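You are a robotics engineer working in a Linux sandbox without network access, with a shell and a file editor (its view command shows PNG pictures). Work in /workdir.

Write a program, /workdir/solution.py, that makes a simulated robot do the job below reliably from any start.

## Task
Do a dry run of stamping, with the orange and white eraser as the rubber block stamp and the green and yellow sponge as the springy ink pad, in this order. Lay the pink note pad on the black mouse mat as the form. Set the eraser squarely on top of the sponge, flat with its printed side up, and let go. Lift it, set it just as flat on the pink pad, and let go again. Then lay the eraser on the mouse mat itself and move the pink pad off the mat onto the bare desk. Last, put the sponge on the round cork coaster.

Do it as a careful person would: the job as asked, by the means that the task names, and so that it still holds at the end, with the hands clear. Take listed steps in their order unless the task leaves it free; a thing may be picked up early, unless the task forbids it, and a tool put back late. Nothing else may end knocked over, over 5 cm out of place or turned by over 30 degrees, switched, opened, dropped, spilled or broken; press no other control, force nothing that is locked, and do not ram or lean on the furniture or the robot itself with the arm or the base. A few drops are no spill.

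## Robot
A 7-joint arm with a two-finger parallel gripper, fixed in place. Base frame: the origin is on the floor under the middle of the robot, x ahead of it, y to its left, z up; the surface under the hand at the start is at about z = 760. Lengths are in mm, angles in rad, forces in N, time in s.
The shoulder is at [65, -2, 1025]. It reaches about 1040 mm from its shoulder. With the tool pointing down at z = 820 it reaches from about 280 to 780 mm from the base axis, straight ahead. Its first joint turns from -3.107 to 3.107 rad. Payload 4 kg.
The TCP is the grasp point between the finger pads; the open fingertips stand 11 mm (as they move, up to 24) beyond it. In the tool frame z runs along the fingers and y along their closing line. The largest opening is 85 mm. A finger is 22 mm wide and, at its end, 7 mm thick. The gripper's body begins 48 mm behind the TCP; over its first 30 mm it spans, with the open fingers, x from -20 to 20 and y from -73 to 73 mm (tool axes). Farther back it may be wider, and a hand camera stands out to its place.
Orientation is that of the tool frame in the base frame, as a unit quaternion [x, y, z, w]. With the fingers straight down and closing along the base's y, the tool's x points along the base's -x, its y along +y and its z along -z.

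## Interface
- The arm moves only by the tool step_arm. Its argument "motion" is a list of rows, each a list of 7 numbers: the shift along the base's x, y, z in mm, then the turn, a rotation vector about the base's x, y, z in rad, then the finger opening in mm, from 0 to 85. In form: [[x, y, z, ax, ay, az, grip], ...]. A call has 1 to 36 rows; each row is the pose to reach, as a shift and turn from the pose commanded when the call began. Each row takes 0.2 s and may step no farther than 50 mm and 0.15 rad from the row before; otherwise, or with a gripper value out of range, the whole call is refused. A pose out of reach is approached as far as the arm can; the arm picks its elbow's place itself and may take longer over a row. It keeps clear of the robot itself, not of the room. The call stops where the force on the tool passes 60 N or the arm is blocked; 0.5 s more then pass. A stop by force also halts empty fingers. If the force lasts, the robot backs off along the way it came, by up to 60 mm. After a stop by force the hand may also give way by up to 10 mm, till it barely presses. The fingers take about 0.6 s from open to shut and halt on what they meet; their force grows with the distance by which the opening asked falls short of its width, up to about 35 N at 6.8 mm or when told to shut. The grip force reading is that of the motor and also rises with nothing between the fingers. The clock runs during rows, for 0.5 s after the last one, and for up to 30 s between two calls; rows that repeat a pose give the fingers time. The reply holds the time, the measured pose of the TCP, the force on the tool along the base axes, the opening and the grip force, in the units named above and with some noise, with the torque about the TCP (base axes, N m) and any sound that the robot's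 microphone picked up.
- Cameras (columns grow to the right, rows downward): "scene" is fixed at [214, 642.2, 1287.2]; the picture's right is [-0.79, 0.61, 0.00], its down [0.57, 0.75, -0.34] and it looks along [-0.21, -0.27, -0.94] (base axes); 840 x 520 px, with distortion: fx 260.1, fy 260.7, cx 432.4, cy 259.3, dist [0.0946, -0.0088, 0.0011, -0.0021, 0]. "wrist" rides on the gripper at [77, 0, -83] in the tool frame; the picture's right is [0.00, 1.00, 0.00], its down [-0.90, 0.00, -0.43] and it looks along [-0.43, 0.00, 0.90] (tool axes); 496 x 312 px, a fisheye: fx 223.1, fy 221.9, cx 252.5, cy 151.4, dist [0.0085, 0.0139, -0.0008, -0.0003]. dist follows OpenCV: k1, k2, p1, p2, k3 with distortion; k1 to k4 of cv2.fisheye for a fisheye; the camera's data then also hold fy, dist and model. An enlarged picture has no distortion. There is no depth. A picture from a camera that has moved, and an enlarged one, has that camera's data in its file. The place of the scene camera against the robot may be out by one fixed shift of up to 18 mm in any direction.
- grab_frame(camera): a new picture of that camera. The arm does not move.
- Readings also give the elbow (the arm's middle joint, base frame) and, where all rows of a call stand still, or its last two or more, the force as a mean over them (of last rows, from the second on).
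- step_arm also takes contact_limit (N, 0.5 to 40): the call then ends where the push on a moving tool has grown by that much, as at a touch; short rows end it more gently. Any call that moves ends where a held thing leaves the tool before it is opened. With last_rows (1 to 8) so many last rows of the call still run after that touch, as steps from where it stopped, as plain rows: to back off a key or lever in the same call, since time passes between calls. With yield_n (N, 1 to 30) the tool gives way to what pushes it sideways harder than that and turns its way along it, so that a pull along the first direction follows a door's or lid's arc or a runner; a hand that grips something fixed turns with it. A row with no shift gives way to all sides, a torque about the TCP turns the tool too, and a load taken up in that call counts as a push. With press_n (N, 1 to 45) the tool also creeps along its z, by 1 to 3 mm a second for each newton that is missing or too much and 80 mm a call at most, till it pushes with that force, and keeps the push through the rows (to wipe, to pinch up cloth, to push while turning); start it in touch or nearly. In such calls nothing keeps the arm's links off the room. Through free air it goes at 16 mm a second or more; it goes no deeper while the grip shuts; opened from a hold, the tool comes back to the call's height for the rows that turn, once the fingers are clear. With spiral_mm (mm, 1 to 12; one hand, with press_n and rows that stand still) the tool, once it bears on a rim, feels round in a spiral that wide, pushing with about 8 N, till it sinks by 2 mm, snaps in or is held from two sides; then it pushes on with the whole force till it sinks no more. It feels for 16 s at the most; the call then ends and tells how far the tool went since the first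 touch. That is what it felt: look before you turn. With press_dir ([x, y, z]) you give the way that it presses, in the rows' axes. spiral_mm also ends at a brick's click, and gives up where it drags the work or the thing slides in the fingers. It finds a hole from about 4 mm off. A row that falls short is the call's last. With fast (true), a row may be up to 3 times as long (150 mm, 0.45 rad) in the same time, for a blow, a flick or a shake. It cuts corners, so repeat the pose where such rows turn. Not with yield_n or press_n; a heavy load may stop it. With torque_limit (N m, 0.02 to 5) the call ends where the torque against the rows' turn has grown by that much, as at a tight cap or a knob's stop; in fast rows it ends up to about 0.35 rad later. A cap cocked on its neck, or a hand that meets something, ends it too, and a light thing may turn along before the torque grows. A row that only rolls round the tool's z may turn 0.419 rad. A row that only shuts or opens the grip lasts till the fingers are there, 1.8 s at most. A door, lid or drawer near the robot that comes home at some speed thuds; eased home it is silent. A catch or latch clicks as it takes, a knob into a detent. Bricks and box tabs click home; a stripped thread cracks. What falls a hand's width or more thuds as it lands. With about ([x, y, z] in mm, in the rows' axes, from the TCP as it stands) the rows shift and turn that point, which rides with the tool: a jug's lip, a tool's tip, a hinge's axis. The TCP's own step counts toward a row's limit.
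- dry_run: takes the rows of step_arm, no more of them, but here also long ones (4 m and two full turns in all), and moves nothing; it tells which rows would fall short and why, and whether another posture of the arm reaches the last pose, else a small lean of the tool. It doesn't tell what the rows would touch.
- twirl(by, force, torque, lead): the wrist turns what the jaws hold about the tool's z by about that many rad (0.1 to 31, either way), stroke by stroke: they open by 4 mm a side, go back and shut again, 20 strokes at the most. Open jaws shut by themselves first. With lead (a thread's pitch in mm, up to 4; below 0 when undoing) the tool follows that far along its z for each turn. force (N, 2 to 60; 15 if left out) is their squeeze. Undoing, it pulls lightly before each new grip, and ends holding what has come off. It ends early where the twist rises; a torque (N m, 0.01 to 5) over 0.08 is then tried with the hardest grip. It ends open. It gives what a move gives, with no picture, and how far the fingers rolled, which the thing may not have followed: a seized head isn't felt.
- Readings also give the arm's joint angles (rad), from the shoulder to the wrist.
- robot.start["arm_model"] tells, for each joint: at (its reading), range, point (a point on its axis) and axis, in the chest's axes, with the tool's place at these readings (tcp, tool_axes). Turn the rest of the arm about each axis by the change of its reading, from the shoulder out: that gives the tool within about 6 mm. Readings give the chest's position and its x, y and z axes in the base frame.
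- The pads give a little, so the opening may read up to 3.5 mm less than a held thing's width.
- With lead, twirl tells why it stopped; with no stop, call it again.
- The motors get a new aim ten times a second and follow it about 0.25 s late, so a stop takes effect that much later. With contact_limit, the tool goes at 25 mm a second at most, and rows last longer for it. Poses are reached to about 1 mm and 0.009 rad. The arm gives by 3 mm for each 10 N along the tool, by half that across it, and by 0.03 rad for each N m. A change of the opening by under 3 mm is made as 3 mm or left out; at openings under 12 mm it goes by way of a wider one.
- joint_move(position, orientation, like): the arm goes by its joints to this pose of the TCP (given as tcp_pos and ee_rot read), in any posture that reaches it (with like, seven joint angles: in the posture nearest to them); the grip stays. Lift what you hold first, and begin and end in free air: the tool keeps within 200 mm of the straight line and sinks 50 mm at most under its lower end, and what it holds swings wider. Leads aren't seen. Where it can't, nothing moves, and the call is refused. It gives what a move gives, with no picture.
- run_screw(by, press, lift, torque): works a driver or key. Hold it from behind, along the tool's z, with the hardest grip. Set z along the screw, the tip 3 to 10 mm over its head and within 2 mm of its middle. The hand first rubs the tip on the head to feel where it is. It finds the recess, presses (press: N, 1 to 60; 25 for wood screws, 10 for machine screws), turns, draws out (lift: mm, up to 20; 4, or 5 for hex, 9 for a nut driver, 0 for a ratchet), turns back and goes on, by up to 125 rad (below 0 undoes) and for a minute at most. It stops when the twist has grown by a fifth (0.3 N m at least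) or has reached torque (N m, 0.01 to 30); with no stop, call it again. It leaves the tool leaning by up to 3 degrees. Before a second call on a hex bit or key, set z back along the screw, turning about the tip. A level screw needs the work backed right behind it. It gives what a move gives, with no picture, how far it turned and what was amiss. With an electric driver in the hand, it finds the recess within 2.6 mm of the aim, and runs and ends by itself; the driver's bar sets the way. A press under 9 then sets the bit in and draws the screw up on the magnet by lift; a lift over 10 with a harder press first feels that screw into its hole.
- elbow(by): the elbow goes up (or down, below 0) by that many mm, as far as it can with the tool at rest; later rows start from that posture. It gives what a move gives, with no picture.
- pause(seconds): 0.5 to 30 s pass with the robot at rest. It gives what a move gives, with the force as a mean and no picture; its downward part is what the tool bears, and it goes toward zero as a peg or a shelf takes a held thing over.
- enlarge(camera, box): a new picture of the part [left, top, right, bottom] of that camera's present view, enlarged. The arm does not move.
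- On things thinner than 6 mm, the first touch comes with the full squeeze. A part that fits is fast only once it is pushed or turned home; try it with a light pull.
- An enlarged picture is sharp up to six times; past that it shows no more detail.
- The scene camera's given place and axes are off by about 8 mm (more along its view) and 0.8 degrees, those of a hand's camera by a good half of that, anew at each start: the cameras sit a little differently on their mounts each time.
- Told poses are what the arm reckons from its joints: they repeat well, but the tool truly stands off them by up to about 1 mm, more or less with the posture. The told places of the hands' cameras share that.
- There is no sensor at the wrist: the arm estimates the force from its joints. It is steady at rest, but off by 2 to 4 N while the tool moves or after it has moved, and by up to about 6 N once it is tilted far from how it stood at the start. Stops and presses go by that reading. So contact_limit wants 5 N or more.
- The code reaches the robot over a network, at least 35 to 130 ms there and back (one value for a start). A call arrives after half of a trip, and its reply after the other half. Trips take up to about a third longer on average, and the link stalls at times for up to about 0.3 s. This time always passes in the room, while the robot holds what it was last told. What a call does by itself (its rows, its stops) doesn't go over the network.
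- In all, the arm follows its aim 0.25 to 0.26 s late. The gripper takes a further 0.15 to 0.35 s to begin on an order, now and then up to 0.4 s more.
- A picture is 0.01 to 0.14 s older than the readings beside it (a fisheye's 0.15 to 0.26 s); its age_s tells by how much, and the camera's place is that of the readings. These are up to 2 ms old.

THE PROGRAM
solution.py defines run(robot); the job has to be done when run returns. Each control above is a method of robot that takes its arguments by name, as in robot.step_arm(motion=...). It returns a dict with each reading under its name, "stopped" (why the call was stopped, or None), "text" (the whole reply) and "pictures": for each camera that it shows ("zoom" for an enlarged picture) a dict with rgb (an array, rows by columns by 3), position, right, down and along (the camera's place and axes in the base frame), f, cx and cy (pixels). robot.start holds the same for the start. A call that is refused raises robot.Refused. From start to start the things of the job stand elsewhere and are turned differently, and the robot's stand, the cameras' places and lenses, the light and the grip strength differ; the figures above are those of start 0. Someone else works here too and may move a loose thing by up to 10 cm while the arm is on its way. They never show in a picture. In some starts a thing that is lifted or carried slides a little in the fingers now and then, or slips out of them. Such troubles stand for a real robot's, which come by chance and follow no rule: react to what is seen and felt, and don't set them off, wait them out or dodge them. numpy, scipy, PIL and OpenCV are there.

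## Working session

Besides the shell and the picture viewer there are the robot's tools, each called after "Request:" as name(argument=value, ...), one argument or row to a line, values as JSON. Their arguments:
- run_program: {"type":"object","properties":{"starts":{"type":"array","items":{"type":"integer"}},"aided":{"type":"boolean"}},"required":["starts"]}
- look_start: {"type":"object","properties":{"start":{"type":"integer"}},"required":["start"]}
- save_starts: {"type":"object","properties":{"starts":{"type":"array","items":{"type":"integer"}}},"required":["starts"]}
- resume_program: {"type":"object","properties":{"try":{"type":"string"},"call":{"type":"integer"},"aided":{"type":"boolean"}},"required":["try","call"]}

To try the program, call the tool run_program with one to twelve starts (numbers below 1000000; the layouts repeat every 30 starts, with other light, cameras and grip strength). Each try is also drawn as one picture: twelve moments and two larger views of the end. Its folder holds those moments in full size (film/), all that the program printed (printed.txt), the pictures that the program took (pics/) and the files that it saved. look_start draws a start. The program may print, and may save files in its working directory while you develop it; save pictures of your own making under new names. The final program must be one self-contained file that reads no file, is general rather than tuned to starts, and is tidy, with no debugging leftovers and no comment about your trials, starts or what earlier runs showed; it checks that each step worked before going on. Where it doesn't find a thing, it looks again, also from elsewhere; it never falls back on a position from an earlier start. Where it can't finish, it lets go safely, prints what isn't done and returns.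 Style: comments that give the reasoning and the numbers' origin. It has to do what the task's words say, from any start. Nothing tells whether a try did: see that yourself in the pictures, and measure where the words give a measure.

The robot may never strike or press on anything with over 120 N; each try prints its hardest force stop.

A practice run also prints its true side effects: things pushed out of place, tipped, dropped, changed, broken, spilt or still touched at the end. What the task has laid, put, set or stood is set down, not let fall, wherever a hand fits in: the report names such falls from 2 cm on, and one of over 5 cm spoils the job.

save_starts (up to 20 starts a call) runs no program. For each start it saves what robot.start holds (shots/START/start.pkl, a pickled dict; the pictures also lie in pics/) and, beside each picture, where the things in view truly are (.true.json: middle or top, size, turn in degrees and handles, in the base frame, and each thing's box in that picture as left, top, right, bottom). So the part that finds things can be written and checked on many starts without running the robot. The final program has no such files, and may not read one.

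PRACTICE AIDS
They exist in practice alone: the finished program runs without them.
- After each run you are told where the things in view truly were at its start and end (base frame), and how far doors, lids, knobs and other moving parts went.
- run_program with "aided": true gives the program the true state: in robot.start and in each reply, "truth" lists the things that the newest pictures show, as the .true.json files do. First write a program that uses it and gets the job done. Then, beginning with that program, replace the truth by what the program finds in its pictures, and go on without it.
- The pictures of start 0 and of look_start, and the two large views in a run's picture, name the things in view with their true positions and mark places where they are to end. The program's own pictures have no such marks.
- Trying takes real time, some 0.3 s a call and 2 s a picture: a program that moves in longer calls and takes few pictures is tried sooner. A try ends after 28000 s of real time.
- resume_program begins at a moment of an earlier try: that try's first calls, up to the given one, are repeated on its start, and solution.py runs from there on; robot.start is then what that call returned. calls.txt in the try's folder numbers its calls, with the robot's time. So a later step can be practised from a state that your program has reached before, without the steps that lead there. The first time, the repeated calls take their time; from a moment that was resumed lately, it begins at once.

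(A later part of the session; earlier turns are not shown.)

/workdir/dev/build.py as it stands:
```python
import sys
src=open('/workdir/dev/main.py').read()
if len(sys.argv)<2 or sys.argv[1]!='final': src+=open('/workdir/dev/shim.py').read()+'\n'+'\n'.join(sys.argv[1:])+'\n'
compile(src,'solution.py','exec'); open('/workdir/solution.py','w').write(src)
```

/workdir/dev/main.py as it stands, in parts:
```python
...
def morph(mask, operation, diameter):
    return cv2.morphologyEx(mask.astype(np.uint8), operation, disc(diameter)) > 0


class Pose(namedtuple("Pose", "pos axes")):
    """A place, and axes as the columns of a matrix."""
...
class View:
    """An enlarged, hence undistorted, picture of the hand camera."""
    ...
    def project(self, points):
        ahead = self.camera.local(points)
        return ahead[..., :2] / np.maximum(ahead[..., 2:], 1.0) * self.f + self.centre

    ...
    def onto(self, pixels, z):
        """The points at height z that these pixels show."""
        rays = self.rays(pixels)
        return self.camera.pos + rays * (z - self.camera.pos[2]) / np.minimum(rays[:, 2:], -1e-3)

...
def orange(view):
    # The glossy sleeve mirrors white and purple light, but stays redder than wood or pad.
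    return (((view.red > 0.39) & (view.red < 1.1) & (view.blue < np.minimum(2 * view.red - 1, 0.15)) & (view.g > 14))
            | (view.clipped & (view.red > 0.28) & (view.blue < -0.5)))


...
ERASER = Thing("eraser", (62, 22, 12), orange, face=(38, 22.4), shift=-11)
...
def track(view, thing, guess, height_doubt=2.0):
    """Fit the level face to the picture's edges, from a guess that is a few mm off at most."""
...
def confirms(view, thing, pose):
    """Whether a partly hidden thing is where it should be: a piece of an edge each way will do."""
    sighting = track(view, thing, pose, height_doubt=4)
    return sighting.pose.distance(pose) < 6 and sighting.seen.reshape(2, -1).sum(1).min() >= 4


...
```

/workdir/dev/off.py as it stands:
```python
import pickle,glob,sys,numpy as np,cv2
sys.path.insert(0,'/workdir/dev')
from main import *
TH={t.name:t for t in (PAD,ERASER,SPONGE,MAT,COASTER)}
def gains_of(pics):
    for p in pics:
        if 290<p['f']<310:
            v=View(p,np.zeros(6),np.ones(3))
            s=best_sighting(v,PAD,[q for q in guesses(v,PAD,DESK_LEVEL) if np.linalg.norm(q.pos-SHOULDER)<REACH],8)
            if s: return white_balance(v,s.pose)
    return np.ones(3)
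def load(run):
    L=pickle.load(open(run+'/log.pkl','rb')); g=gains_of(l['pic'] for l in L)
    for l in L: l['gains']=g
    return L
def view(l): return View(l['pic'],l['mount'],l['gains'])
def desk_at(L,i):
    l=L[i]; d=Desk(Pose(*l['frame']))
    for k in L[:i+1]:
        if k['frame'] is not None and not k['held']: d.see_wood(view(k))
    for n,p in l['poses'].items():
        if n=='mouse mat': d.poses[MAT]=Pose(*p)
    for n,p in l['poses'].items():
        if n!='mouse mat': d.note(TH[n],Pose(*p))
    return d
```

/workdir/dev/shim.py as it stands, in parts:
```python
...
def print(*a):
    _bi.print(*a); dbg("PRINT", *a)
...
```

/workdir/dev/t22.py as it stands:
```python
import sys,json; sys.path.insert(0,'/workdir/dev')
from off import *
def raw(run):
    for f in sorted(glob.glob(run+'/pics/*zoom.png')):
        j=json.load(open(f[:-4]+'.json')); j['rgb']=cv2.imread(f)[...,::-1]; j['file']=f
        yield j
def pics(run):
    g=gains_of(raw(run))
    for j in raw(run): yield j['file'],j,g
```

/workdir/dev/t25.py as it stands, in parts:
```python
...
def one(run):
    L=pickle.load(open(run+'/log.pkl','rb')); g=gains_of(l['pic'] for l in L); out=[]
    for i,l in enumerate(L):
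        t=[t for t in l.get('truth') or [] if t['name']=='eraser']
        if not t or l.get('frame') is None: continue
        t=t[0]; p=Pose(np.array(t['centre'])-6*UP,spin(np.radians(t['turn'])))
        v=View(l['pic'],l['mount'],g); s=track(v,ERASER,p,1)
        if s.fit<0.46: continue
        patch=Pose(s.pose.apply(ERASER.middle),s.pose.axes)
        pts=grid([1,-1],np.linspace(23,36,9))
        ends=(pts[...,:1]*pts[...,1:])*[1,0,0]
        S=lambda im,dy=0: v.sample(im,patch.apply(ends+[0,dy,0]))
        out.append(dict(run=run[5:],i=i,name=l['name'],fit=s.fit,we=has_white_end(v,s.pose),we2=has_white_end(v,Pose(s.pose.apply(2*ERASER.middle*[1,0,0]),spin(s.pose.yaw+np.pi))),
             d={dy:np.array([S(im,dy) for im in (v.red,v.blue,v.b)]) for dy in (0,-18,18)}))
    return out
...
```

```bash
cd /workdir; sed -i "s/t\['turn'\]/t['yaw']/" dev/t25.py; time python3 dev/t25.py; cat > /tmp/a.py <<'EOF'
import pickle,numpy as np
np.set_printoptions(precision=2,suppress=True,linewidth=150)
R=pickle.load(open('/tmp/we.pkl','rb'))
W=np.array([np.median(r['d'][0][:,0],axis=1) for r in R]); O=np.array([np.median(r['d'][0][:,1],axis=1) for r in R])
for q in (0,1,5,50,95,99,100): print(q,np.percentile(W,q,axis=0),np.percentile(O,q,axis=0))
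print('has_white_end true',np.mean([r['we'] for r in R]),'reverse',np.sum([r['we2'] for r in R]))
def old(r): red,blue,b=r['d'][0]; return (b*(red<.22)*(blue>-.3)).mean(1)
def w(x): red,blue,b=x; return (b*(red<.25)*(blue>-.4)).mean(1)
def w2(x): red,blue,b=x; return (b*(red<.22)).mean(1)
rules=dict(old=old,loose=lambda r:w(r['d'][0]),noblue=lambda r:w2(r['d'][0]),
  side=lambda r:w(r['d'][0])-0.25*(w(r['d'][18])+w(r['d'][-18])),
  side2=lambda r:w2(r['d'][0])-0.3*(w2(r['d'][18])+w2(r['d'][-18])))
for n,f in rules.items():
    S=np.array([f(r) for r in R]); m=S[:,0]-S[:,1]
    print(n,'wrong',(m<0).sum(),'tie',(m==0).sum(),'low margin',(m<15).sum(),[(R[i]['run'],R[i]['i'],round(float(m[i])),round(R[i]['fit'],2)) for i in np.argsort(m)[:5]])
for r in R:
    if r['run']=='016_start58' and r['i']==13: print(r['d'][0])
print([(r['run'],r['i'],r['name'],round(r['fit'],2)) for r in R if not r['we']][:20])
EOF
python3 /tmp/a.py
```

```text
796
0 [-0.03 -0.25  0.  ] [-0.53 -0.63  0.  ]
1 [ 0.  -0.2 35.5] [-0.49 -0.59  0.  ]
5 [ 0.03 -0.16 77.55] [-0.45 -0.52  9.17]
50 [  0.06  -0.09 132.47] [ 0.15 -0.26 28.73]
95 [  0.08  -0.03 199.78] [  0.37   0.06 107.07]
99 [  0.1   -0.01 236.12] [  0.4    0.1  140.38]
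100 [  0.24   0.19 252.88] [  0.42   0.14 186.85]
has_white_end true 0.9786432160804021 reverse 658
old wrong 12 tie 0 low margin 12 [('014_start38', 14, -27, np.float64(0.78)), ('014_start37', 25, -22, np.float64(0.88)), ('011_start16', 35, -22, np.float64(0.67)), ('011_start22', 36, -20, np.float64(0.72)), ('011_start17', 39, -20, np.float64(0.47))]
loose wrong 12 tie 0 low margin 16 [('014_start38', 14, -27, np.float64(0.78)), ('014_start44', 10, -23, np.float64(0.64)), ('014_start37', 25, -22, np.float64(0.88)), ('012_start5', 9, -22, np.float64(0.66)), ('010_start9', 10, -22, np.float64(0.55))]
noblue wrong 27 tie 0 low margin 41 [('012_start5', 9, -67, np.float64(0.66)), ('010_start9', 10, -55, np.float64(0.55)), ('011_start9', 10, -54, np.float64(0.52)), ('010_start9', 29, -44, np.float64(0.86)), ('010_start9', 25, -43, np.float64(0.8))]
side wrong 10 tie 0 low margin 13 [('012_start5', 9, -37, np.float64(0.66)), ('011_start17', 39, -20, np.float64(0.47)), ('010_start17', 43, -17, np.float64(0.66)), ('011_start9', 10, -13, np.float64(0.52)), ('010_start9', 10, -12, np.float64(0.55))]
side2 wrong 17 tie 0 low margin 27 [('012_start5', 9, -67, np.float64(0.66)), ('010_start9', 10, -35, np.float64(0.55)), ('011_start9', 10, -33, np.float64(0.52)), ('014_start45', 13, -22, np.float64(0.72)), ('011_start17', 39, -20, np.float64(0.47))]
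[[[  0.08   0.07   0.06   0.06   0.06   0.06   0.07   0.07   0.07]
  [  0.14   0.13   0.14   0.14   0.14   0.14   0.13   0.13   0.13]]

 [[ -0.17  -0.17  -0.17  -0.17  -0.17  -0.17  -0.17  -0.17  -0.18]
  [ -0.24  -0.24  -0.24  -0.23  -0.22  -0.22  -0.21  -0.21  -0.21]]

 [[151.59 153.03 153.86 153.96 152.78 151.25 149.77 148.67 147.52]
  [105.96  99.96  99.03 100.73 102.64 104.2  104.81 104.9  104.83]]]
[('010_start17', 16, 'transfer/bring', np.float64(0.95)), ('010_start2', 15, 'transfer/bring', np.float64(0.67)), ('010_start9', 16, 'transfer/bring', np.float64(0.91)), ('010_start9', 19, 'transfer/pick', np.float64(0.98)), ('010_start9', 23, 'transfer/pick', np.float64(0.98)), ('011_start16', 35, 'transfer/pick', np.float64(0.67)), ('011_start17', 16, 'transfer/bring', np.float64(0.92)), ('011_start17', 39, 'transfer/pick', np.float64(0.47)), ('011_start9', 16, 'transfer/bring', np.float64(0.97)), ('011_start9', 19, 'transfer/pick', np.float64(0.88)), ('014_start37', 23, 'transfer/pick', np.float64(0.91)), ('014_start38', 14, 'transfer/pick', np.float64(0.78)), ('014_start44', 10, 'transfer/pick', np.float64(0.64)), ('016_start56', 16, 'transfer/bring', np.float64(0.92)), ('016_start56', 19, 'transfer/pick', np.float64(0.91)), ('016_start56', 21, 'transfer/bring', np.float64(0.61)), ('016_start58', 18, 'transfer/bring', np.float64(0.98))]
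real	0m17.364s
user	0m28.860s
sys	0m1.994s
```

```bash
cd /workdir; cat > /tmp/a.py <<'EOF'
import sys; sys.path.insert(0,'/workdir/dev')
from t22 import *
L=pickle.load(open('runs/016_start58/log.pkl','rb')); new=gains_of(l['pic'] for l in L); l=L[13]
ims=[]
for g in (l['gains'],new):
    v=View(l['pic'],l['mount'],g)
    patches = morph(orange(v), cv2.MORPH_OPEN, 3).astype(np.uint8)
    for o in cv2.findContours(patches, cv2.RETR_EXTERNAL, cv2.CHAIN_APPROX_SIMPLE)[0]:
        pts=v.onto(o[:,0].astype(float),772); r=cv2.minAreaRect(pts[:,:2].astype(np.float32))
        if np.hypot(r[0][0]-99,r[0][1]-577)<40: print(np.round(r[0]),np.round(r[1],1),r[2])
    c=v.project(np.array([99,570,772.])).astype(int); s=(slice(c[1]-30,c[1]+30),slice(c[0]-30,c[0]+30))
    ims+= [l['pic']['rgb'][s][...,::-1],np.dstack([patches[s]*255]*3)]
cv2.imwrite('dev/v.png',cv2.resize(np.hstack(ims).astype(np.uint8),None,fx=5,fy=5,interpolation=0))
EOF
python3 /tmp/a.py
```

```text
[103. 563.] [39.1 34.3] 84.02155303955078
[103. 563.] [39.4 34.8] 84.02132415771484
```

View /workdir/dev/v.png

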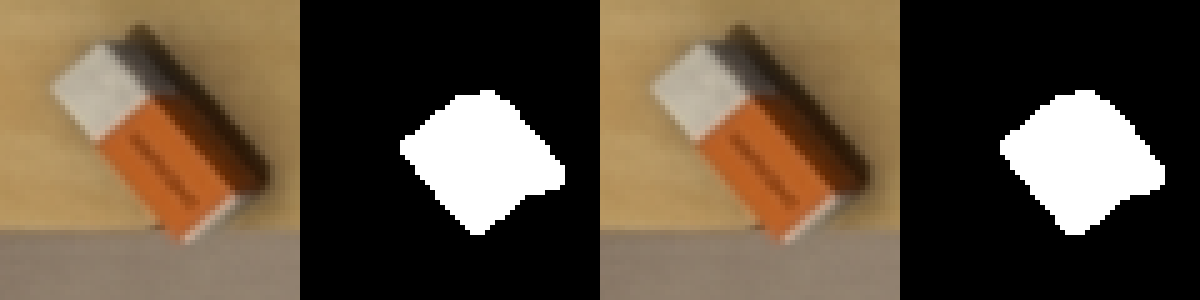

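```bash
cd /workdir
python3 dev/build.py '_sp=Job.sight_pad
def _sp2(self,attempt):
    global pink
    PAD.colour=(lambda v: v.r<0) if attempt==0 else pink
    return _sp(self,attempt)
Job.sight_pad=_sp2'
```

```text
(no output)
```

Request:
run_program(
  starts=[151,142],
  aided=true,
)

```text
start 151: the program ran to its end; ended at 346 s after 180 calls; force stops 0; side effects: none; picture: runs/026_start151/film.png
truly, at the start (base frame, mm): sticky notes middle [211.0, 400.0, 765.0], turned 38.0 degrees; mouse mat middle [540.0, 268.0, 761.0], turned -46.0 degrees; eraser middle [134.0, 472.0, 766.0], turned 163.0 degrees; sponge middle [629.0, 276.0, 779.0]; plywood desk top [530.0, 460.0, 760.0], turned -45.0 degrees; coaster middle [194.0, 852.0, 763.0], turned 82.0 degrees; computer mouse middle [462.0, 294.0, 783.0], turned -45.0 degrees; right mouse button middle [494.0, 309.0, 789.0], slid to -0.0 (shut 0.0, open 1.0); computer glass door middle [764.0, 225.0, 996.0], turned to 0.0 degrees (shut 0.0, open 48.0); left mouse button middle [471.0, 329.0, 789.0], slid to -0.0 (shut 0.0, open 1.0); intake fan middle [795.0, 4.0, 865.0], turned to -0.0 degrees (shut 0.0, open 360.0); number pad enter key middle [369.0, 366.0, 786.0], slid to -0.0 (shut 0.0, open 4.0); number pad dot key middle [349.0, 372.0, 785.0], slid to -0.0 (shut 0.0, open 4.0); number pad plus key middle [396.0, 393.0, 788.0], slid to -0.0 (shut 0.0, open 4.0); number pad three key middle [363.0, 386.0, 786.0], slid to -0.0 (shut 0.0, open 4.0); number pad six key middle [376.0, 399.0, 787.0], slid to -0.0 (shut 0.0, open 4.0)
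truly, at the end (base frame, mm): sticky notes middle [286.0, 347.0, 765.0], turned 46.0 degrees; mouse mat middle [540.0, 268.0, 761.0], turned -46.0 degrees; eraser middle [562.0, 237.0, 769.0], turned -44.0 degrees; sponge middle [191.0, 855.0, 782.0]; plywood desk top [530.0, 460.0, 760.0], turned -45.0 degrees; coaster middle [194.0, 852.0, 763.0], turned 82.0 degrees; right mouse button middle [494.0, 309.0, 789.0], slid to -0.0 (shut 0.0, open 1.0); scroll wheel middle [483.0, 319.0, 786.0], turned to -0.0 degrees (shut 0.0, open 360.0); computer mouse middle [462.0, 294.0, 783.0], turned -45.0 degrees; left mouse button middle [471.0, 329.0, 789.0], slid to -0.0 (shut 0.0, open 1.0); forward thumb button middle [446.0, 323.0, 784.0], slid to -0.0 (shut 0.0, open 1.0); number pad enter key middle [369.0, 366.0, 786.0], slid to -0.0 (shut 0.0, open 4.0); number pad plus key middle [396.0, 393.0, 788.0], slid to -0.0 (shut 0.0, open 4.0); number pad minus key middle [416.0, 413.0, 790.0], slid to -0.0 (shut 0.0, open 4.0); lock key middle [433.0, 430.0, 791.0], slid to -0.0 (shut 0.0, open 4.0); number pad three key middle [363.0, 386.0, 786.0], slid to -0.0 (shut 0.0, open 4.0)
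truly, parts that move: right mouse button slides from 0 (shut) to 1 (open) mm: -0 at the start, -0 to -0 on the way, -0 at the end; computer glass door turns from 0 (shut) to 48 (open) degrees: 0 at the start, 0 to 0 on the way, 0 at the end; left mouse button slides from 0 (shut) to 1 (open) mm: -0 at the start, -0 to -0 on the way, -0 at the end; intake fan turns from 0 (shut) to 360 (open) degrees: -0 at the start, -0 to -0 on the way, -0 at the end; number pad enter key slides from 0 (shut) to 4 (open) mm: -0 at the start, -0 to -0 on the way, -0 at the end; number pad dot key slides from 0 (shut) to 4 (open) mm: -0 at the start, -0 to -0 on the way, -0 at the end; number pad plus key slides from 0 (shut) to 4 (open) mm: -0 at the start, -0 to -0 on the way, -0 at the end; number pad three key slides from 0 (shut) to 4 (open) mm: -0 at the start, -0 to -0 on the way, -0 at the end
Mishap: the note pad is not to be found
Mishap: the eraser is no longer where it was
Mishap: the eraser does not sit in the fingers as it should
Done.

start 142: the program ran to its end; ended at 314 s after 165 calls; force stops 0; side effects: none; picture: runs/026_start142/film.png
truly, at the start (base frame, mm): sticky notes middle [445.0, 50.0, 765.0], turned -90.0 degrees; mouse mat middle [571.0, -193.0, 761.0], turned -91.0 degrees; eraser middle [428.0, 311.0, 766.0], turned 34.0 degrees; sponge middle [640.0, -250.0, 779.0]; plywood desk top [700.0, -50.0, 760.0], turned -90.0 degrees; coaster middle [478.0, 510.0, 763.0], turned -96.0 degrees; number pad zero key middle [510.0, 45.0, 785.0], slid to -0.0 (shut 0.0, open 4.0); number pad one key middle [529.0, 54.0, 786.0], slid to -0.0 (shut 0.0, open 4.0); number pad two key middle [529.0, 35.0, 786.0], slid to -0.0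 (shut 0.0, open 4.0); right key middle [509.0, 78.0, 785.0], slid to -0.0 (shut 0.0, open 4.0); number pad four key middle [548.0, 54.0, 787.0], slid to -0.0 (shut 0.0, open 4.0); number pad dot key middle [510.0, 16.0, 785.0], slid to -0.0 (shut 0.0, open 4.0); number pad five key middle [548.0, 35.0, 787.0], slid to -0.0 (shut 0.0, open 4.0); number pad three key middle [529.0, 16.0, 786.0], slid to -0.0 (shut 0.0, open 4.0); down key middle [509.0, 97.0, 785.0], slid to -0.0 (shut 0.0, open 4.0); up key middle [528.0, 97.0, 786.0], slid to -0.0 (shut 0.0, open 4.0)
truly, at the end (base frame, mm): sticky notes middle [449.0, 43.0, 765.0], turned -90.0 degrees; mouse mat middle [572.0, -194.0, 761.0], turned -91.0 degrees; eraser middle [567.0, -230.0, 769.0], turned -90.0 degrees; sponge middle [482.0, 509.0, 782.0]; plywood desk top [700.0, -50.0, 760.0], turned -90.0 degrees; coaster middle [478.0, 510.0, 763.0], turned -96.0 degrees; right mouse button middle [569.0, -132.0, 789.0], slid to -0.0 (shut 0.0, open 1.0); scroll wheel middle [567.0, -117.0, 786.0], turned to -0.0 degrees (shut 0.0, open 360.0); computer mouse middle [535.0, -121.0, 783.0], turned -90.0 degrees; left mouse button middle [566.0, -102.0, 789.0], slid to -0.0 (shut 0.0, open 1.0); number pad plus key middle [558.0, -3.0, 788.0], slid to -0.0 (shut 0.0, open 4.0); number pad enter key middle [520.0, -3.0, 786.0], slid to -0.0 (shut 0.0, open 4.0); number pad minus key middle [586.0, -2.0, 790.0], slid to -0.0 (shut 0.0, open 4.0); lock key middle [610.0, -2.0, 791.0], slid to -0.0 (shut 0.0, open 4.0); monitor power button middle [765.0, -134.0, 945.0], slid to -0.0 (shut 0.0, open 2.0); number pad six key middle [548.0, 16.0, 787.0], slid to -0.0 (shut 0.0, open 4.0)
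truly, parts that move: number pad zero key slides from 0 (shut) to 4 (open) mm: -0 at the start, -0 to -0 on the way, -0 at the end; number pad one key slides from 0 (shut) to 4 (open) mm: -0 at the start, -0 to -0 on the way, -0 at the end; number pad two key slides from 0 (shut) to 4 (open) mm: -0 at the start, -0 to -0 on the way, -0 at the end; right key slides from 0 (shut) to 4 (open) mm: -0 at the start, -0 to -0 on the way, -0 at the end; number pad four key slides from 0 (shut) to 4 (open) mm: -0 at the start, -0 to -0 on the way, -0 at the end; number pad dot key slides from 0 (shut) to 4 (open) mm: -0 at the start, -0 to -0 on the way, -0 at the end; number pad five key slides from 0 (shut) to 4 (open) mm: -0 at the start, -0 to -0 on the way, -0 at the end; number pad three key slides from 0 (shut) to 4 (open) mm: -0 at the start, -0 to -0 on the way, -0 at the end
Mishap: the note pad is not to be found
Mishap: stopped in row 5: the held thing left the tool; the commanded pose is now the measured one
Done.
```

```bash
cd /workdir; grep -n -B14 -A12 "does not sit" runs/026_start151/out.txt | cut -c1-190; echo ======; grep -n -B8 -A14 "PRINT Mishap: stopped" runs/026_start142/out.txt | cut -c1-190
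```

```text
142-  [109] t=205 transfer/survey_mat rows=7 z=951.5 w=38.1 f=0.2 F=[-0.6, 0.0, 0.0] q6,7=[0.1, 2.2, -0.5, 0.5, 1.0] 
143-  [110] PIC 37 transfer/survey_mat
144-      sees (0.5s) sponge [385. 228.   3.] yaw=178 err=[-2.4 -0.2 -0.2] tilt=None; note pad [366.  79.   3.] yaw=180 err=[-0.6 -0.1 -0.2] tilt=0; eraser [366.  80.  13.] yaw=89 err=[-0.  
145-    plan (0.3s) eraser->mouse mat width=22.0 lean=0.00 toolyaw=0 place=[366. 156.   3.] yaw=0 stretch=560
146-  [111] t=208 transfer/pick rows=7 z=869.7 w=38.1 f=0.1 F=[-0.8, -0.1, 0.2] q6,7=[0.3, 1.6, -0.2, 0.9, 0.6] 
147-  [112] t=212 transfer/pick rows=13 z=824.2 w=38.1 f=0.0 F=[-0.7, -0.4, -0.1] q6,7=[0.2, 1.7, -0.2, 0.8, 0.6] 
148-  [113] PIC 38 transfer/pick
149-      sees (0.3s) note pad [366.  79.   3.] yaw=180 err=[-0.6 -0.1 -0.2] tilt=0; eraser [367.  80.  13.] yaw=90 err=[ 0.3  1.  -0.2] tilt=0
150-  [114] t=213 transfer/pick rows=4 z=823.2 w=38.1 f=0.1 F=[-0.7, 0.0, 0.0] q6,7=[0.2, 1.7, -0.2, 0.8, 0.6] 
151-  [115] t=216 transfer/pick rows=12 z=798.7 w=38.1 f=0.1 F=[0.6, 0.8, 0.5] q6,7=[0.2, 1.7, -0.2, 0.8, 0.6] 
152-  [116] t=218 transfer/pick rows=1 z=798.6 w=22.0 f=17.0 F=[0.4, 0.3, 0.5] q6,7=[0.2, 1.7, -0.2, 0.8, 0.6] 
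153-  [117] t=220 transfer/pick rows=5 z=812.6 w=22.0 f=17.1 F=[-1.3, 0.2, -0.4] q6,7=[0.2, 1.7, -0.2, 0.8, 0.6] 
154-  [118] PIC 39 transfer/pick
155-      sees (0.2s) note pad [366.  79.   3.] yaw=180 err=[-0.6 -0.1 -0.2] tilt=0
156:PRINT Mishap: the eraser does not sit in the fingers as it should
157-  [119] t=222 free_hand/carry rows=4 z=811.2 w=22.0 f=17.3 F=[-0.9, 0.7, 0.3] q6,7=[0.2, 1.7, -0.2, 0.8, 0.6] 
158-  [120] t=224 free_hand/set_down rows=13 z=797.8 w=22.0 f=17.0 F=[-0.4, 1.0, 2.9] q6,7=[0.2, 1.7, -0.2, 0.7, 0.6] stopped in row 10: the force on the tool changed by as much as was asked
159-  [121] t=226 free_hand/set_down rows=1 z=797.7 w=38.1 f=0.0 F=[-0.1, 0.7, 1.7] q6,7=[0.2, 1.7, -0.2, 0.7, 0.6] 
160-  [122] t=228 free_hand/set_down rows=7 z=887.7 w=38.1 f=0.1 F=[-1.0, -0.9, 0.3] q6,7=[0.2, 1.6, -0.2, 1.0, 0.6] 
161-  [123] t=230 transfer/survey_mat rows=7 z=951.2 w=38.1 f=0.0 F=[-1.3, -0.6, 0.1] q6,7=[0.1, 2.2, -0.5, 0.5, 1.0] 
162-  [124] PIC 40 transfer/survey_mat
163-      sees (0.5s) sponge [385. 229.   3.] yaw=178 err=[-2.1  0.3 -0.2] tilt=None; note pad [366.  79.   3.] yaw=90 err=[-0.4  0.  -0.2] tilt=0; eraser [367.  80.  13.] yaw=90 err=[ 0.5  
164-  [125] t=232 find/look_over rows=7 z=895.1 w=38.1 f=0.1 F=[0.0, -1.0, 0.0] q6,7=[0.3, 2.1, -0.3, 0.3, 0.3] 
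165-  [126] PIC 41 find/look_over
166-      sees (0.4s) sponge [385. 229.   3.] yaw=178 err=[-2.1  0.3 -0.2] tilt=None; note pad [366.  80.   3.] yaw=180 err=[-0.1  0.1 -0.2] tilt=0; eraser [367.  80.  13.] yaw=90 err=[ 0.3 
167-    plan (0.3s) eraser->mouse mat width=22.0 lean=0.00 toolyaw=0 place=[366. 156.   3.] yaw=0 stretch=560
168-  [127] t=236 transfer/pick rows=8 z=869.7 w=38.1 f=0.0 F=[0.0, -0.6, -0.2] q6,7=[0.2, 1.6, -0.2, 0.9, 0.6] 
======
60-      sees (0.3s) note pad [ 0. 43.  0.] yaw=89 err=[ 1.3 -0.6  0.3] tilt=0
61-  [51] t=93 transfer/pick rows=4 z=799.4 w=85.2 f=0.1 F=[-0.4, 0.4, 1.4] q6,7=[-0.3, 2.0, 0.4, 0.6, -0.5] 
62-  [52] t=96 transfer/pick rows=11 z=775.8 w=85.2 f=0.1 F=[-0.6, 0.6, 1.3] q6,7=[-0.3, 2.0, 0.4, 0.5, -0.5] 
63-  [53] t=98 transfer/pick rows=1 z=776.0 w=76.0 f=17.5 F=[-0.4, 0.3, 1.4] q6,7=[-0.3, 2.0, 0.4, 0.5, -0.5] 
64-  [54] t=99 transfer/pick rows=5 z=789.8 w=76.0 f=17.4 F=[-0.3, -0.3, 0.0] q6,7=[-0.3, 2.0, 0.4, 0.5, -0.5] 
65-  [55] PIC 20 transfer/pick
66-      sees (0.2s) 
67-  [56] t=101 bring/carry rows=20 z=792.6 w=68.8 f=0.1 F=[0.2, 0.6, 0.2] q6,7=[-0.3, 2.0, 0.4, 0.5, -0.3] stopped in row 5: the held thing left the tool; the commanded pose is now the meas
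68:PRINT Mishap: stopped in row 5: the held thing left the tool; the commanded pose is now the measured one
69-  [57] t=102 free_hand rows=1 z=792.4 w=85.2 f=0.1 F=[-0.3, 0.9, 0.4] q6,7=[-0.3, 2.0, 0.4, 0.5, -0.3] 
70-  [58] t=104 free_hand rows=7 z=872.6 w=85.2 f=0.0 F=[-0.3, -0.1, 1.1] q6,7=[-0.4, 2.0, 0.3, 0.8, -0.2] 
71-  [59] t=107 transfer/survey_mat rows=8 z=952.5 w=85.2 f=0.0 F=[0.6, 0.7, 1.0] q6,7=[-0.7, 2.1, -0.3, 0.5, 0.9] 
72-  [60] PIC 21 transfer/survey_mat
73-      sees (0.3s) sponge [301. 234.   3.] yaw=178 err=[-0.1  0.6  0.3] tilt=None; note pad [40. 37.  0.] yaw=179 err=[1.1 0.1 0.3] tilt=0
74-  [61] ELBOW dt=1.5 [-1.3  0.2 -0.7  2.1 -0.3  0.5  0.9] -> [-1.3  0.2 -0.7  2.1 -0.3  0.5  0.9] 
75-  [62] t=111 find/look_over rows=9 z=882.2 w=85.2 f=0.0 F=[0.1, 0.8, 0.6] q6,7=[-0.4, 2.3, 0.3, 0.3, -0.3] 
76-  [63] PIC 22 find/look_over
77-      sees (0.2s) note pad [41. 37.  0.] yaw=-91 err=[ 1.2 -0.9  0.3] tilt=0
78-    plan (0.2s) note pad->mouse mat width=76.0 lean=0.00 toolyaw=90 place=[282.  84.   3.] yaw=-90 stretch=492
79-  [64] t=113 transfer/pick rows=6 z=870.0 w=85.2 f=0.1 F=[-1.3, 0.3, 0.3] q6,7=[-0.4, 2.0, 0.2, 0.8, -0.3] 
80-  [65] t=117 transfer/pick rows=18 z=799.6 w=85.2 f=0.0 F=[-0.1, 1.7, 0.8] q6,7=[-0.3, 2.1, 0.3, 0.5, -0.4] 
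81-  [66] PIC 23 transfer/pick
82-      sees (0.3s) note pad [41. 37.  0.] yaw=-91 err=[ 0.9 -1.   0.3] tilt=0
```

```bash
cd /workdir; cat dev/audit.py; python3 dev/audit.py 'runs/026*'; cat dev/mont.py
```

```text
import pickle,glob,sys,re,numpy as np
for run in sorted(glob.glob(sys.argv[1])):
    L=pickle.load(open(run+'/log.pkl','rb')); T={}; out=[]; moved={}
    for i,l in enumerate(L):
        new={t['name']:t for t in l.get('truth') or []}
        for n,t in new.items():
            if n in T and n not in('eraser','sponge','sticky notes') and 'centre' in t:
                d=np.linalg.norm(np.subtract(t['centre'],T[n]['centre']))
                if d>0.7 and 'key' not in n and 'button' not in n and 'wheel' not in n: out.append(f"!{n} moved {d:.1f} before pic{i}/call{l['n']}")
        T.update(new)
        if l['name']=='transfer' and 'eraser' in new:
            e=new['eraser']; z=e['centre'][2]
            for n,zz in(('sponge',801),('sticky notes',779)):
                if abs(z-zz)<4 and n in T: out.append(f"on {n[:3]} d={np.linalg.norm(np.subtract(e['centre'],T[n]['centre'])[:2]):.1f} tilt={e.get('tilt')}")
    txt=open(run+'/out.txt').read()
    st=[int(x) for x in re.findall(r'stretch=(\d+)',txt)]; ln=sorted(set(re.findall(r'plan \S+ (\S+).*?->(\S+).*? width=(\d+).*? lean=(\S+)',txt)))
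    print(run[5:],'; '.join(out),'| maxstretch',max(st),' '.join(f"{a[0]}{b[0]}{w}/{l}" for a,b,w,l in ln), 'T',re.findall(r' t=(\d+)',txt)[-1])
026_start142 !mouse mat moved 1.4 before pic24/call71; !computer mouse moved 2.0 before pic25/call76; on spo d=1.4 tilt=0; on sti d=1.4 tilt=0 | maxstretch 640 em22/0.00 en22/0.00 es22/0.00 nb76/0.00 nm76/0.00 sc66/0.61 T 313
026_start151 on spo d=2.0 tilt=0; on sti d=1.0 tilt=0 | maxstretch 678 em22/0.00 en22/0.00 es22/0.00 nb76/0.00 nm76/0.00 sc66/0.90 T 346
import pickle,sys,cv2,numpy as np
def mont(ims,names,cols,out,size=None):
    H=max(i.shape[0] for i in ims); W=max(i.shape[1] for i in ims)
    t=[]
    for im,n in zip(ims,names):
        c=np.zeros((H,W,3),np.uint8); c[:im.shape[0],:im.shape[1]]=im; cv2.putText(c,str(n),(5,20),0,.6,(255,255,0),2); t.append(c)
    while len(t)%cols: t.append(t[0]*0)
    m=np.vstack([np.hstack(t[i:i+cols]) for i in range(0,len(t),cols)])
    if size: m=cv2.resize(m,None,fx=size,fy=size,interpolation=cv2.INTER_AREA)
    cv2.imwrite(out,m[...,::-1])
if __name__=='__main__':
    L=pickle.load(open(sys.argv[1]+'/log.pkl','rb')); idx=eval(sys.argv[2]); 
    mont([L[i]['pic']['rgb'] for i in idx],[f"{i} {L[i]['name']}" for i in idx],int(sys.argv[3]),'dev/v.png')
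```

```bash
cd /workdir; cat > /tmp/a.py <<'EOF'
import sys; sys.path.insert(0,'/workdir/dev')
from t22 import *
L=load('runs/026_start151'); ims=[]
for i,l in enumerate(L):
    if l['held']=='eraser' and l['name'].endswith('pick'):
        v=view(l); p=Pose(*l['held_pose']); s=track(v,ERASER,p,4)
        t=[t for t in l['truth'] if t['name']=='eraser'][0]
        print(i,(s.pose.pos-p.pos).round(1),s.seen.reshape(4,-1).sum(1),confirms(v,ERASER,p),np.round(t['centre']-p.pos-[0,0,6],1),t['tilt'])
        im=l['pic']['rgb'].copy(); im=(255*(im/255.)**.7).astype(np.uint8)
        for e,k in zip(s.edges,s.seen): cv2.circle(im,tuple(np.int32(e)),1,(0,255,0) if k else (0,0,255),-1)
        ims.append(im[180:440,130:370,::-1])
cv2.imwrite('dev/v.png',cv2.resize(np.hstack(ims),None,fx=1.5,fy=1.5))
EOF
python3 /tmp/a.py
```

```text
28 [ 1.3 -0.7 -1.2] [16 16 15 14] True [ 2.2 -0.6 -0.4] 0
33 [-1.1  0.   1.3] [16 15 11 15] True [ 1.2 -0.4  0.3] 0
39 [ 3.5  5.8 10.4] [ 9  0  9 14] False [-0.7 -1.4  0.4] 0
43 [-1.5 -0.6 -2.3] [12  2 13 15] True [-0.3 -1.1 -1.1] 0
```

View /workdir/dev/v.png

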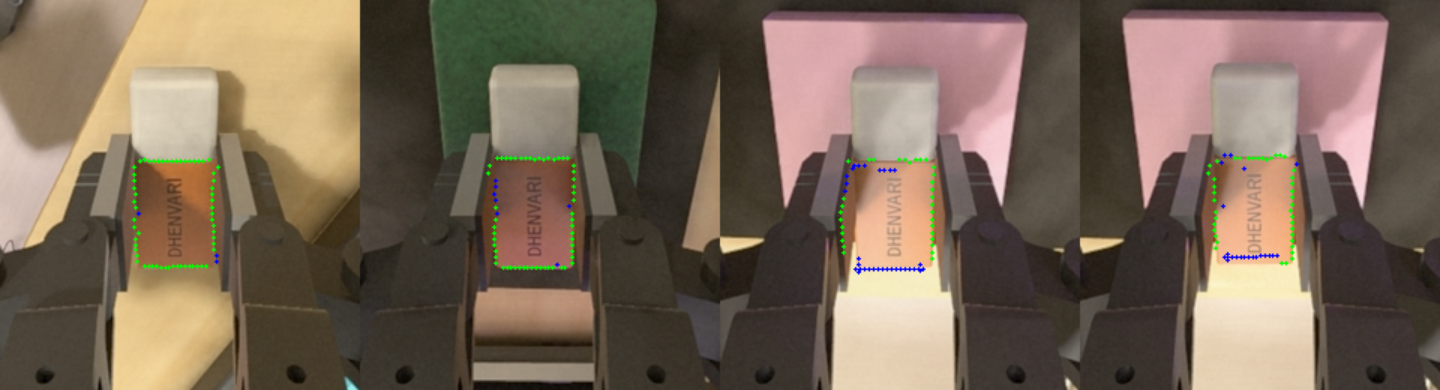

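```bash
cd /workdir; python3 dev/build.py final; awk 'length>120' solution.py | wc -l; cp solution.py dev/final_027.py; md5sum solution.py
```

```text
0
54dfa0ea20964199c5530d6ab6646174  solution.py
```

Request:
run_program(
  starts=[152,153,154,155,156,157,158,159,160,161,162,163],
)

```text
start 152: the program ran to its end; ended at 291 s after 152 calls; force stops 0; side effects: none; picture: runs/027_start152/film.png
truly, at the start (base frame, mm): sticky notes middle [385.0, 385.0, 765.0], turned -45.0 degrees; mouse mat middle [646.0, 303.0, 761.0], turned -46.0 degrees; eraser middle [209.0, 520.0, 766.0], turned -55.0 degrees; sponge middle [735.0, 311.0, 779.0]; plywood desk top [636.0, 495.0, 760.0], turned -45.0 degrees; coaster middle [169.0, 810.0, 763.0], turned -151.0 degrees; computer mouse middle [568.0, 329.0, 783.0], turned -45.0 degrees; right mouse button middle [600.0, 344.0, 789.0], slid to -0.0 (shut 0.0, open 1.0); left mouse button middle [577.0, 364.0, 789.0], slid to -0.0 (shut 0.0, open 1.0); number pad enter key middle [476.0, 401.0, 786.0], slid to -0.0 (shut 0.0, open 4.0); number pad dot key middle [455.0, 407.0, 785.0], slid to -0.0 (shut 0.0, open 4.0); number pad three key middle [469.0, 421.0, 786.0], slid to -0.0 (shut 0.0, open 4.0); number pad zero key middle [435.0, 427.0, 785.0], slid to -0.0 (shut 0.0, open 4.0)
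truly, at the end (base frame, mm): sticky notes middle [389.0, 384.0, 765.0], turned -45.0 degrees; mouse mat middle [646.0, 303.0, 761.0], turned -46.0 degrees; eraser middle [670.0, 274.0, 769.0], turned -44.0 degrees; sponge middle [174.0, 812.0, 782.0]; plywood desk top [636.0, 495.0, 760.0], turned -45.0 degrees; coaster middle [169.0, 810.0, 763.0], turned -151.0 degrees; right mouse button middle [600.0, 344.0, 789.0], slid to -0.0 (shut 0.0, open 1.0); scroll wheel middle [589.0, 354.0, 786.0], turned to -0.0 degrees (shut 0.0, open 360.0); computer mouse middle [569.0, 329.0, 783.0], turned -45.0 degrees; left mouse button middle [578.0, 364.0, 789.0], slid to -0.0 (shut 0.0, open 1.0); forward thumb button middle [552.0, 358.0, 784.0], slid to -0.0 (shut 0.0, open 1.0); number pad plus key middle [502.0, 428.0, 788.0], slid to -0.0 (shut 0.0, open 4.0); number pad enter key middle [476.0, 401.0, 786.0], slid to -0.0 (shut 0.0, open 4.0); number pad minus key middle [522.0, 448.0, 790.0], slid to -0.0 (shut 0.0, open 4.0); lock key middle [539.0, 466.0, 791.0], slid to -0.0 (shut 0.0, open 4.0); number pad six key middle [482.0, 435.0, 787.0], slid to -0.0 (shut 0.0, open 4.0)
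truly, parts that move: right mouse button slides from 0 (shut) to 1 (open) mm: -0 at the start, -0 to -0 on the way, -0 at the end; left mouse button slides from 0 (shut) to 1 (open) mm: -0 at the start, -0 to -0 on the way, -0 at the end; number pad enter key slides from 0 (shut) to 4 (open) mm: -0 at the start, -0 to -0 on the way, -0 at the end; number pad dot key slides from 0 (shut) to 4 (open) mm: -0 at the start, -0 to -0 on the way, -0 at the end; number pad three key slides from 0 (shut) to 4 (open) mm: -0 at the start, -0 to -0 on the way, -0 at the end; number pad zero key slides from 0 (shut) to 4 (open) mm: -0 at the start, -0 to -0 on the way, -0 at the end; number pad two key slides from 0 (shut) to 4 (open) mm: -0 at the start, -0 to -0 on the way, -0 at the end; number pad plus key slides from 0 (shut) to 4 (open) mm: -0 at the start, -0 to -0 on the way, -0 at the end
Mishap: the note pad did not lie still while the camera was calibrated
Done.

start 153: the program ran to its end; ended at 249 s after 129 calls; force stops 0; side effects: none; picture: runs/027_start153/film.png
truly, at the start (base frame, mm): sticky notes middle [350.0, 350.0, 765.0], turned -45.0 degrees; mouse mat middle [611.0, 268.0, 761.0], turned -46.0 degrees; eraser middle [198.0, 481.0, 766.0], turned -75.0 degrees; sponge middle [700.0, 276.0, 779.0]; plywood desk top [601.0, 460.0, 760.0], turned -45.0 degrees; coaster middle [103.0, 750.0, 763.0], turned -48.0 degrees; space key middle [228.0, 560.0, 785.0], slid to -0.0 (shut 0.0, open 4.0); second alt key middle [279.0, 510.0, 785.0], slid to -0.0 (shut 0.0, open 4.0); fn key middle [296.0, 494.0, 785.0], slid to -0.0 (shut 0.0, open 4.0); n key middle [253.0, 562.0, 786.0], slid to -0.0 (shut 0.0, open 4.0);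 alt key middle [177.0, 611.0, 785.0], slid to -0.0 (shut 0.0, open 4.0); b key middle [239.0, 576.0, 786.0], slid to -0.0 (shut 0.0, open 4.0); m key middle [267.0, 549.0, 786.0], slid to -0.0 (shut 0.0, open 4.0); v key middle [226.0, 589.0, 786.0], slid to -0.0 (shut 0.0, open 4.0); comma key middle [280.0, 536.0, 786.0], slid to -0.0 (shut 0.0, open 4.0); c key middle [212.0, 602.0, 786.0], slid to -0.0 (shut 0.0, open 4.0)
truly, at the end (base frame, mm): sticky notes middle [357.0, 348.0, 765.0], turned -45.0 degrees; mouse mat middle [611.0, 268.0, 761.0], turned -46.0 degrees; eraser middle [637.0, 237.0, 769.0], turned 135.0 degrees; sponge middle [108.0, 750.0, 782.0]; plywood desk top [601.0, 460.0, 760.0], turned -45.0 degrees; coaster middle [103.0, 749.0, 763.0], turned -48.0 degrees; right mouse button middle [565.0, 309.0, 789.0], slid to -0.0 (shut 0.0, open 1.0); scroll wheel middle [554.0, 319.0, 786.0], turned to -0.0 degrees (shut 0.0, open 360.0); computer mouse middle [533.0, 294.0, 783.0], turned -45.0 degrees; left mouse button middle [542.0, 329.0, 789.0], slid to -0.0 (shut 0.0, open 1.0); forward thumb button middle [517.0, 323.0, 784.0], slid to -0.0 (shut 0.0, open 1.0); number pad plus key middle [467.0, 393.0, 788.0], slid to -0.0 (shut 0.0, open 4.0); number pad enter key middle [440.0, 366.0, 786.0], slid to -0.0 (shut 0.0, open 4.0); number pad minus key middle [487.0, 413.0, 790.0], slid to -0.0 (shut 0.0, open 4.0); lock key middle [504.0, 430.0, 791.0], slid to -0.0 (shut 0.0, open 4.0); monitor power button middle [706.0, 447.0, 945.0], slid to -0.0 (shut 0.0, open 2.0)
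truly, parts that move: space key slides from 0 (shut) to 4 (open) mm: -0 at the start, -0 to -0 on the way, -0 at the end; second alt key slides from 0 (shut) to 4 (open) mm: -0 at the start, -0 to -0 on the way, -0 at the end; fn key slides from 0 (shut) to 4 (open) mm: -0 at the start, -0 to -0 on the way, -0 at the end; n key slides from 0 (shut) to 4 (open) mm: -0 at the start, -0 to -0 on the way, -0 at the end; alt key slides from 0 (shut) to 4 (open) mm: -0 at the start, -0 to -0 on the way, -0 at the end; b key slides from 0 (shut) to 4 (open) mm: -0 at the start, -0 to -0 on the way, -0 at the end; m key slides from 0 (shut) to 4 (open) mm: -0 at the start, -0 to -0 on the way, -0 at the end; v key slides from 0 (shut) to 4 (open) mm: -0 at the start, -0 to -0 on the way, -0 at the end
Done.

start 154: the program ran to its end; ended at 257 s after 132 calls; force stops 0; side effects: none; picture: runs/027_start154/film.png
truly, at the start (base frame, mm): sticky notes middle [279.0, 421.0, 765.0], turned -45.0 degrees; mouse mat middle [540.0, 339.0, 761.0], turned -46.0 degrees; eraser middle [191.0, 502.0, 766.0], turned -45.0 degrees; sponge middle [629.0, 346.0, 779.0]; plywood desk top [530.0, 530.0, 760.0], turned -45.0 degrees; coaster middle [95.0, 872.0, 763.0], turned 148.0 degrees; number pad dot key middle [349.0, 443.0, 785.0], slid to -0.0 (shut 0.0, open 4.0); number pad enter key middle [369.0, 436.0, 786.0], slid to -0.0 (shut 0.0, open 4.0); number pad zero key middle [329.0, 463.0, 785.0], slid to -0.0 (shut 0.0, open 4.0); number pad three key middle [363.0, 456.0, 786.0], slid to -0.0 (shut 0.0, open 4.0); number pad two key middle [349.0, 470.0, 786.0], slid to -0.0 (shut 0.0, open 4.0); number pad six key middle [376.0, 470.0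, 787.0], slid to -0.0 (shut 0.0, open 4.0); number pad one key middle [335.0, 483.0, 786.0], slid to -0.0 (shut 0.0, open 4.0); right key middle [305.0, 486.0, 785.0], slid to -0.0 (shut 0.0, open 4.0); number pad plus key middle [396.0, 463.0, 788.0], slid to -0.0 (shut 0.0, open 4.0); computer mouse middle [462.0, 364.0, 783.0], turned -45.0 degrees
truly, at the end (base frame, mm): sticky notes middle [283.0, 419.0, 765.0], turned -45.0 degrees; mouse mat middle [540.0, 339.0, 761.0], turned -46.0 degrees; eraser middle [569.0, 304.0, 769.0], turned 135.0 degrees; sponge middle [103.0, 875.0, 782.0]; plywood desk top [530.0, 530.0, 760.0], turned -45.0 degrees; coaster middle [95.0, 872.0, 763.0], turned 148.0 degrees; right mouse button middle [494.0, 380.0, 789.0], slid to -0.0 (shut 0.0, open 1.0); scroll wheel middle [483.0, 390.0, 786.0], turned to -0.0 degrees (shut 0.0, open 360.0); computer mouse middle [462.0, 364.0, 783.0], turned -45.0 degrees; left mouse button middle [471.0, 400.0, 789.0], slid to -0.0 (shut 0.0, open 1.0); forward thumb button middle [446.0, 394.0, 784.0], slid to -0.0 (shut 0.0, open 1.0); number pad plus key middle [396.0, 463.0, 788.0], slid to -0.0 (shut 0.0, open 4.0); number pad enter key middle [369.0, 436.0, 786.0], slid to -0.0 (shut 0.0, open 4.0); computer glass door middle [764.0, 295.0, 996.0], turned to 0.0 degrees (shut 0.0, open 48.0); number pad minus key middle [416.0, 484.0, 790.0], slid to -0.0 (shut 0.0, open 4.0); monitor power button middle [635.0, 517.0, 945.0], slid to -0.0 (shut 0.0, open 2.0)
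truly, parts that move: number pad dot key slides from 0 (shut) to 4 (open) mm: -0 at the start, -0 to -0 on the way, -0 at the end; number pad enter key slides from 0 (shut) to 4 (open) mm: -0 at the start, -0 to -0 on the way, -0 at the end; number pad zero key slides from 0 (shut) to 4 (open) mm: -0 at the start, -0 to -0 on the way, -0 at the end; number pad three key slides from 0 (shut) to 4 (open) mm: -0 at the start, -0 to -0 on the way, -0 at the end; number pad two key slides from 0 (shut) to 4 (open) mm: -0 at the start, -0 to -0 on the way, -0 at the end; number pad six key slides from 0 (shut) to 4 (open) mm: -0 at the start, -0 to -0 on the way, -0 at the end; number pad one key slides from 0 (shut) to 4 (open) mm: -0 at the start, -0 to -0 on the way, -0 at the end; right key slides from 0 (shut) to 4 (open) mm: -0 at the start, -0 to -0 on the way, -0 at the end
Done.

start 155: the program ran to its end; ended at 111 s after 79 calls; force stops 0; side effects: none; picture: runs/027_start155/film.png
truly, at the start (base frame, mm): sticky notes middle [385.0, 244.0, 765.0], turned -45.0 degrees; mouse mat middle [646.0, 162.0, 761.0], turned -46.0 degrees; eraser middle [282.0, 323.0, 766.0], turned -158.0 degrees; sponge middle [735.0, 170.0, 779.0]; plywood desk top [636.0, 354.0, 760.0], turned -45.0 degrees; coaster middle [216.0, 716.0, 763.0], turned -136.0 degrees; computer mouse middle [568.0, 188.0, 783.0], turned -45.0 degrees; right mouse button middle [600.0, 203.0, 789.0], slid to -0.0 (shut 0.0, open 1.0); left mouse button middle [577.0, 223.0, 789.0], slid to -0.0 (shut 0.0, open 1.0); number pad enter key middle [475.0, 260.0, 786.0], slid to -0.0 (shut 0.0, open 4.0); number pad dot key middle [455.0, 266.0, 785.0], slid to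 -0.0 (shut 0.0, open 4.0); number pad three key middle [469.0, 280.0, 786.0], slid to -0.0 (shut 0.0, open 4.0); number pad zero key middle [435.0, 286.0, 785.0], slid to -0.0 (shut 0.0, open 4.0); number pad plus key middle [502.0, 287.0, 788.0], slid to -0.0 (shut 0.0, open 4.0); number pad two key middle [455.0, 293.0, 786.0], slid to -0.0 (shut 0.0, open 4.0); number pad six key middle [482.0, 293.0, 787.0], slid to -0.0 (shut 0.0, open 4.0)
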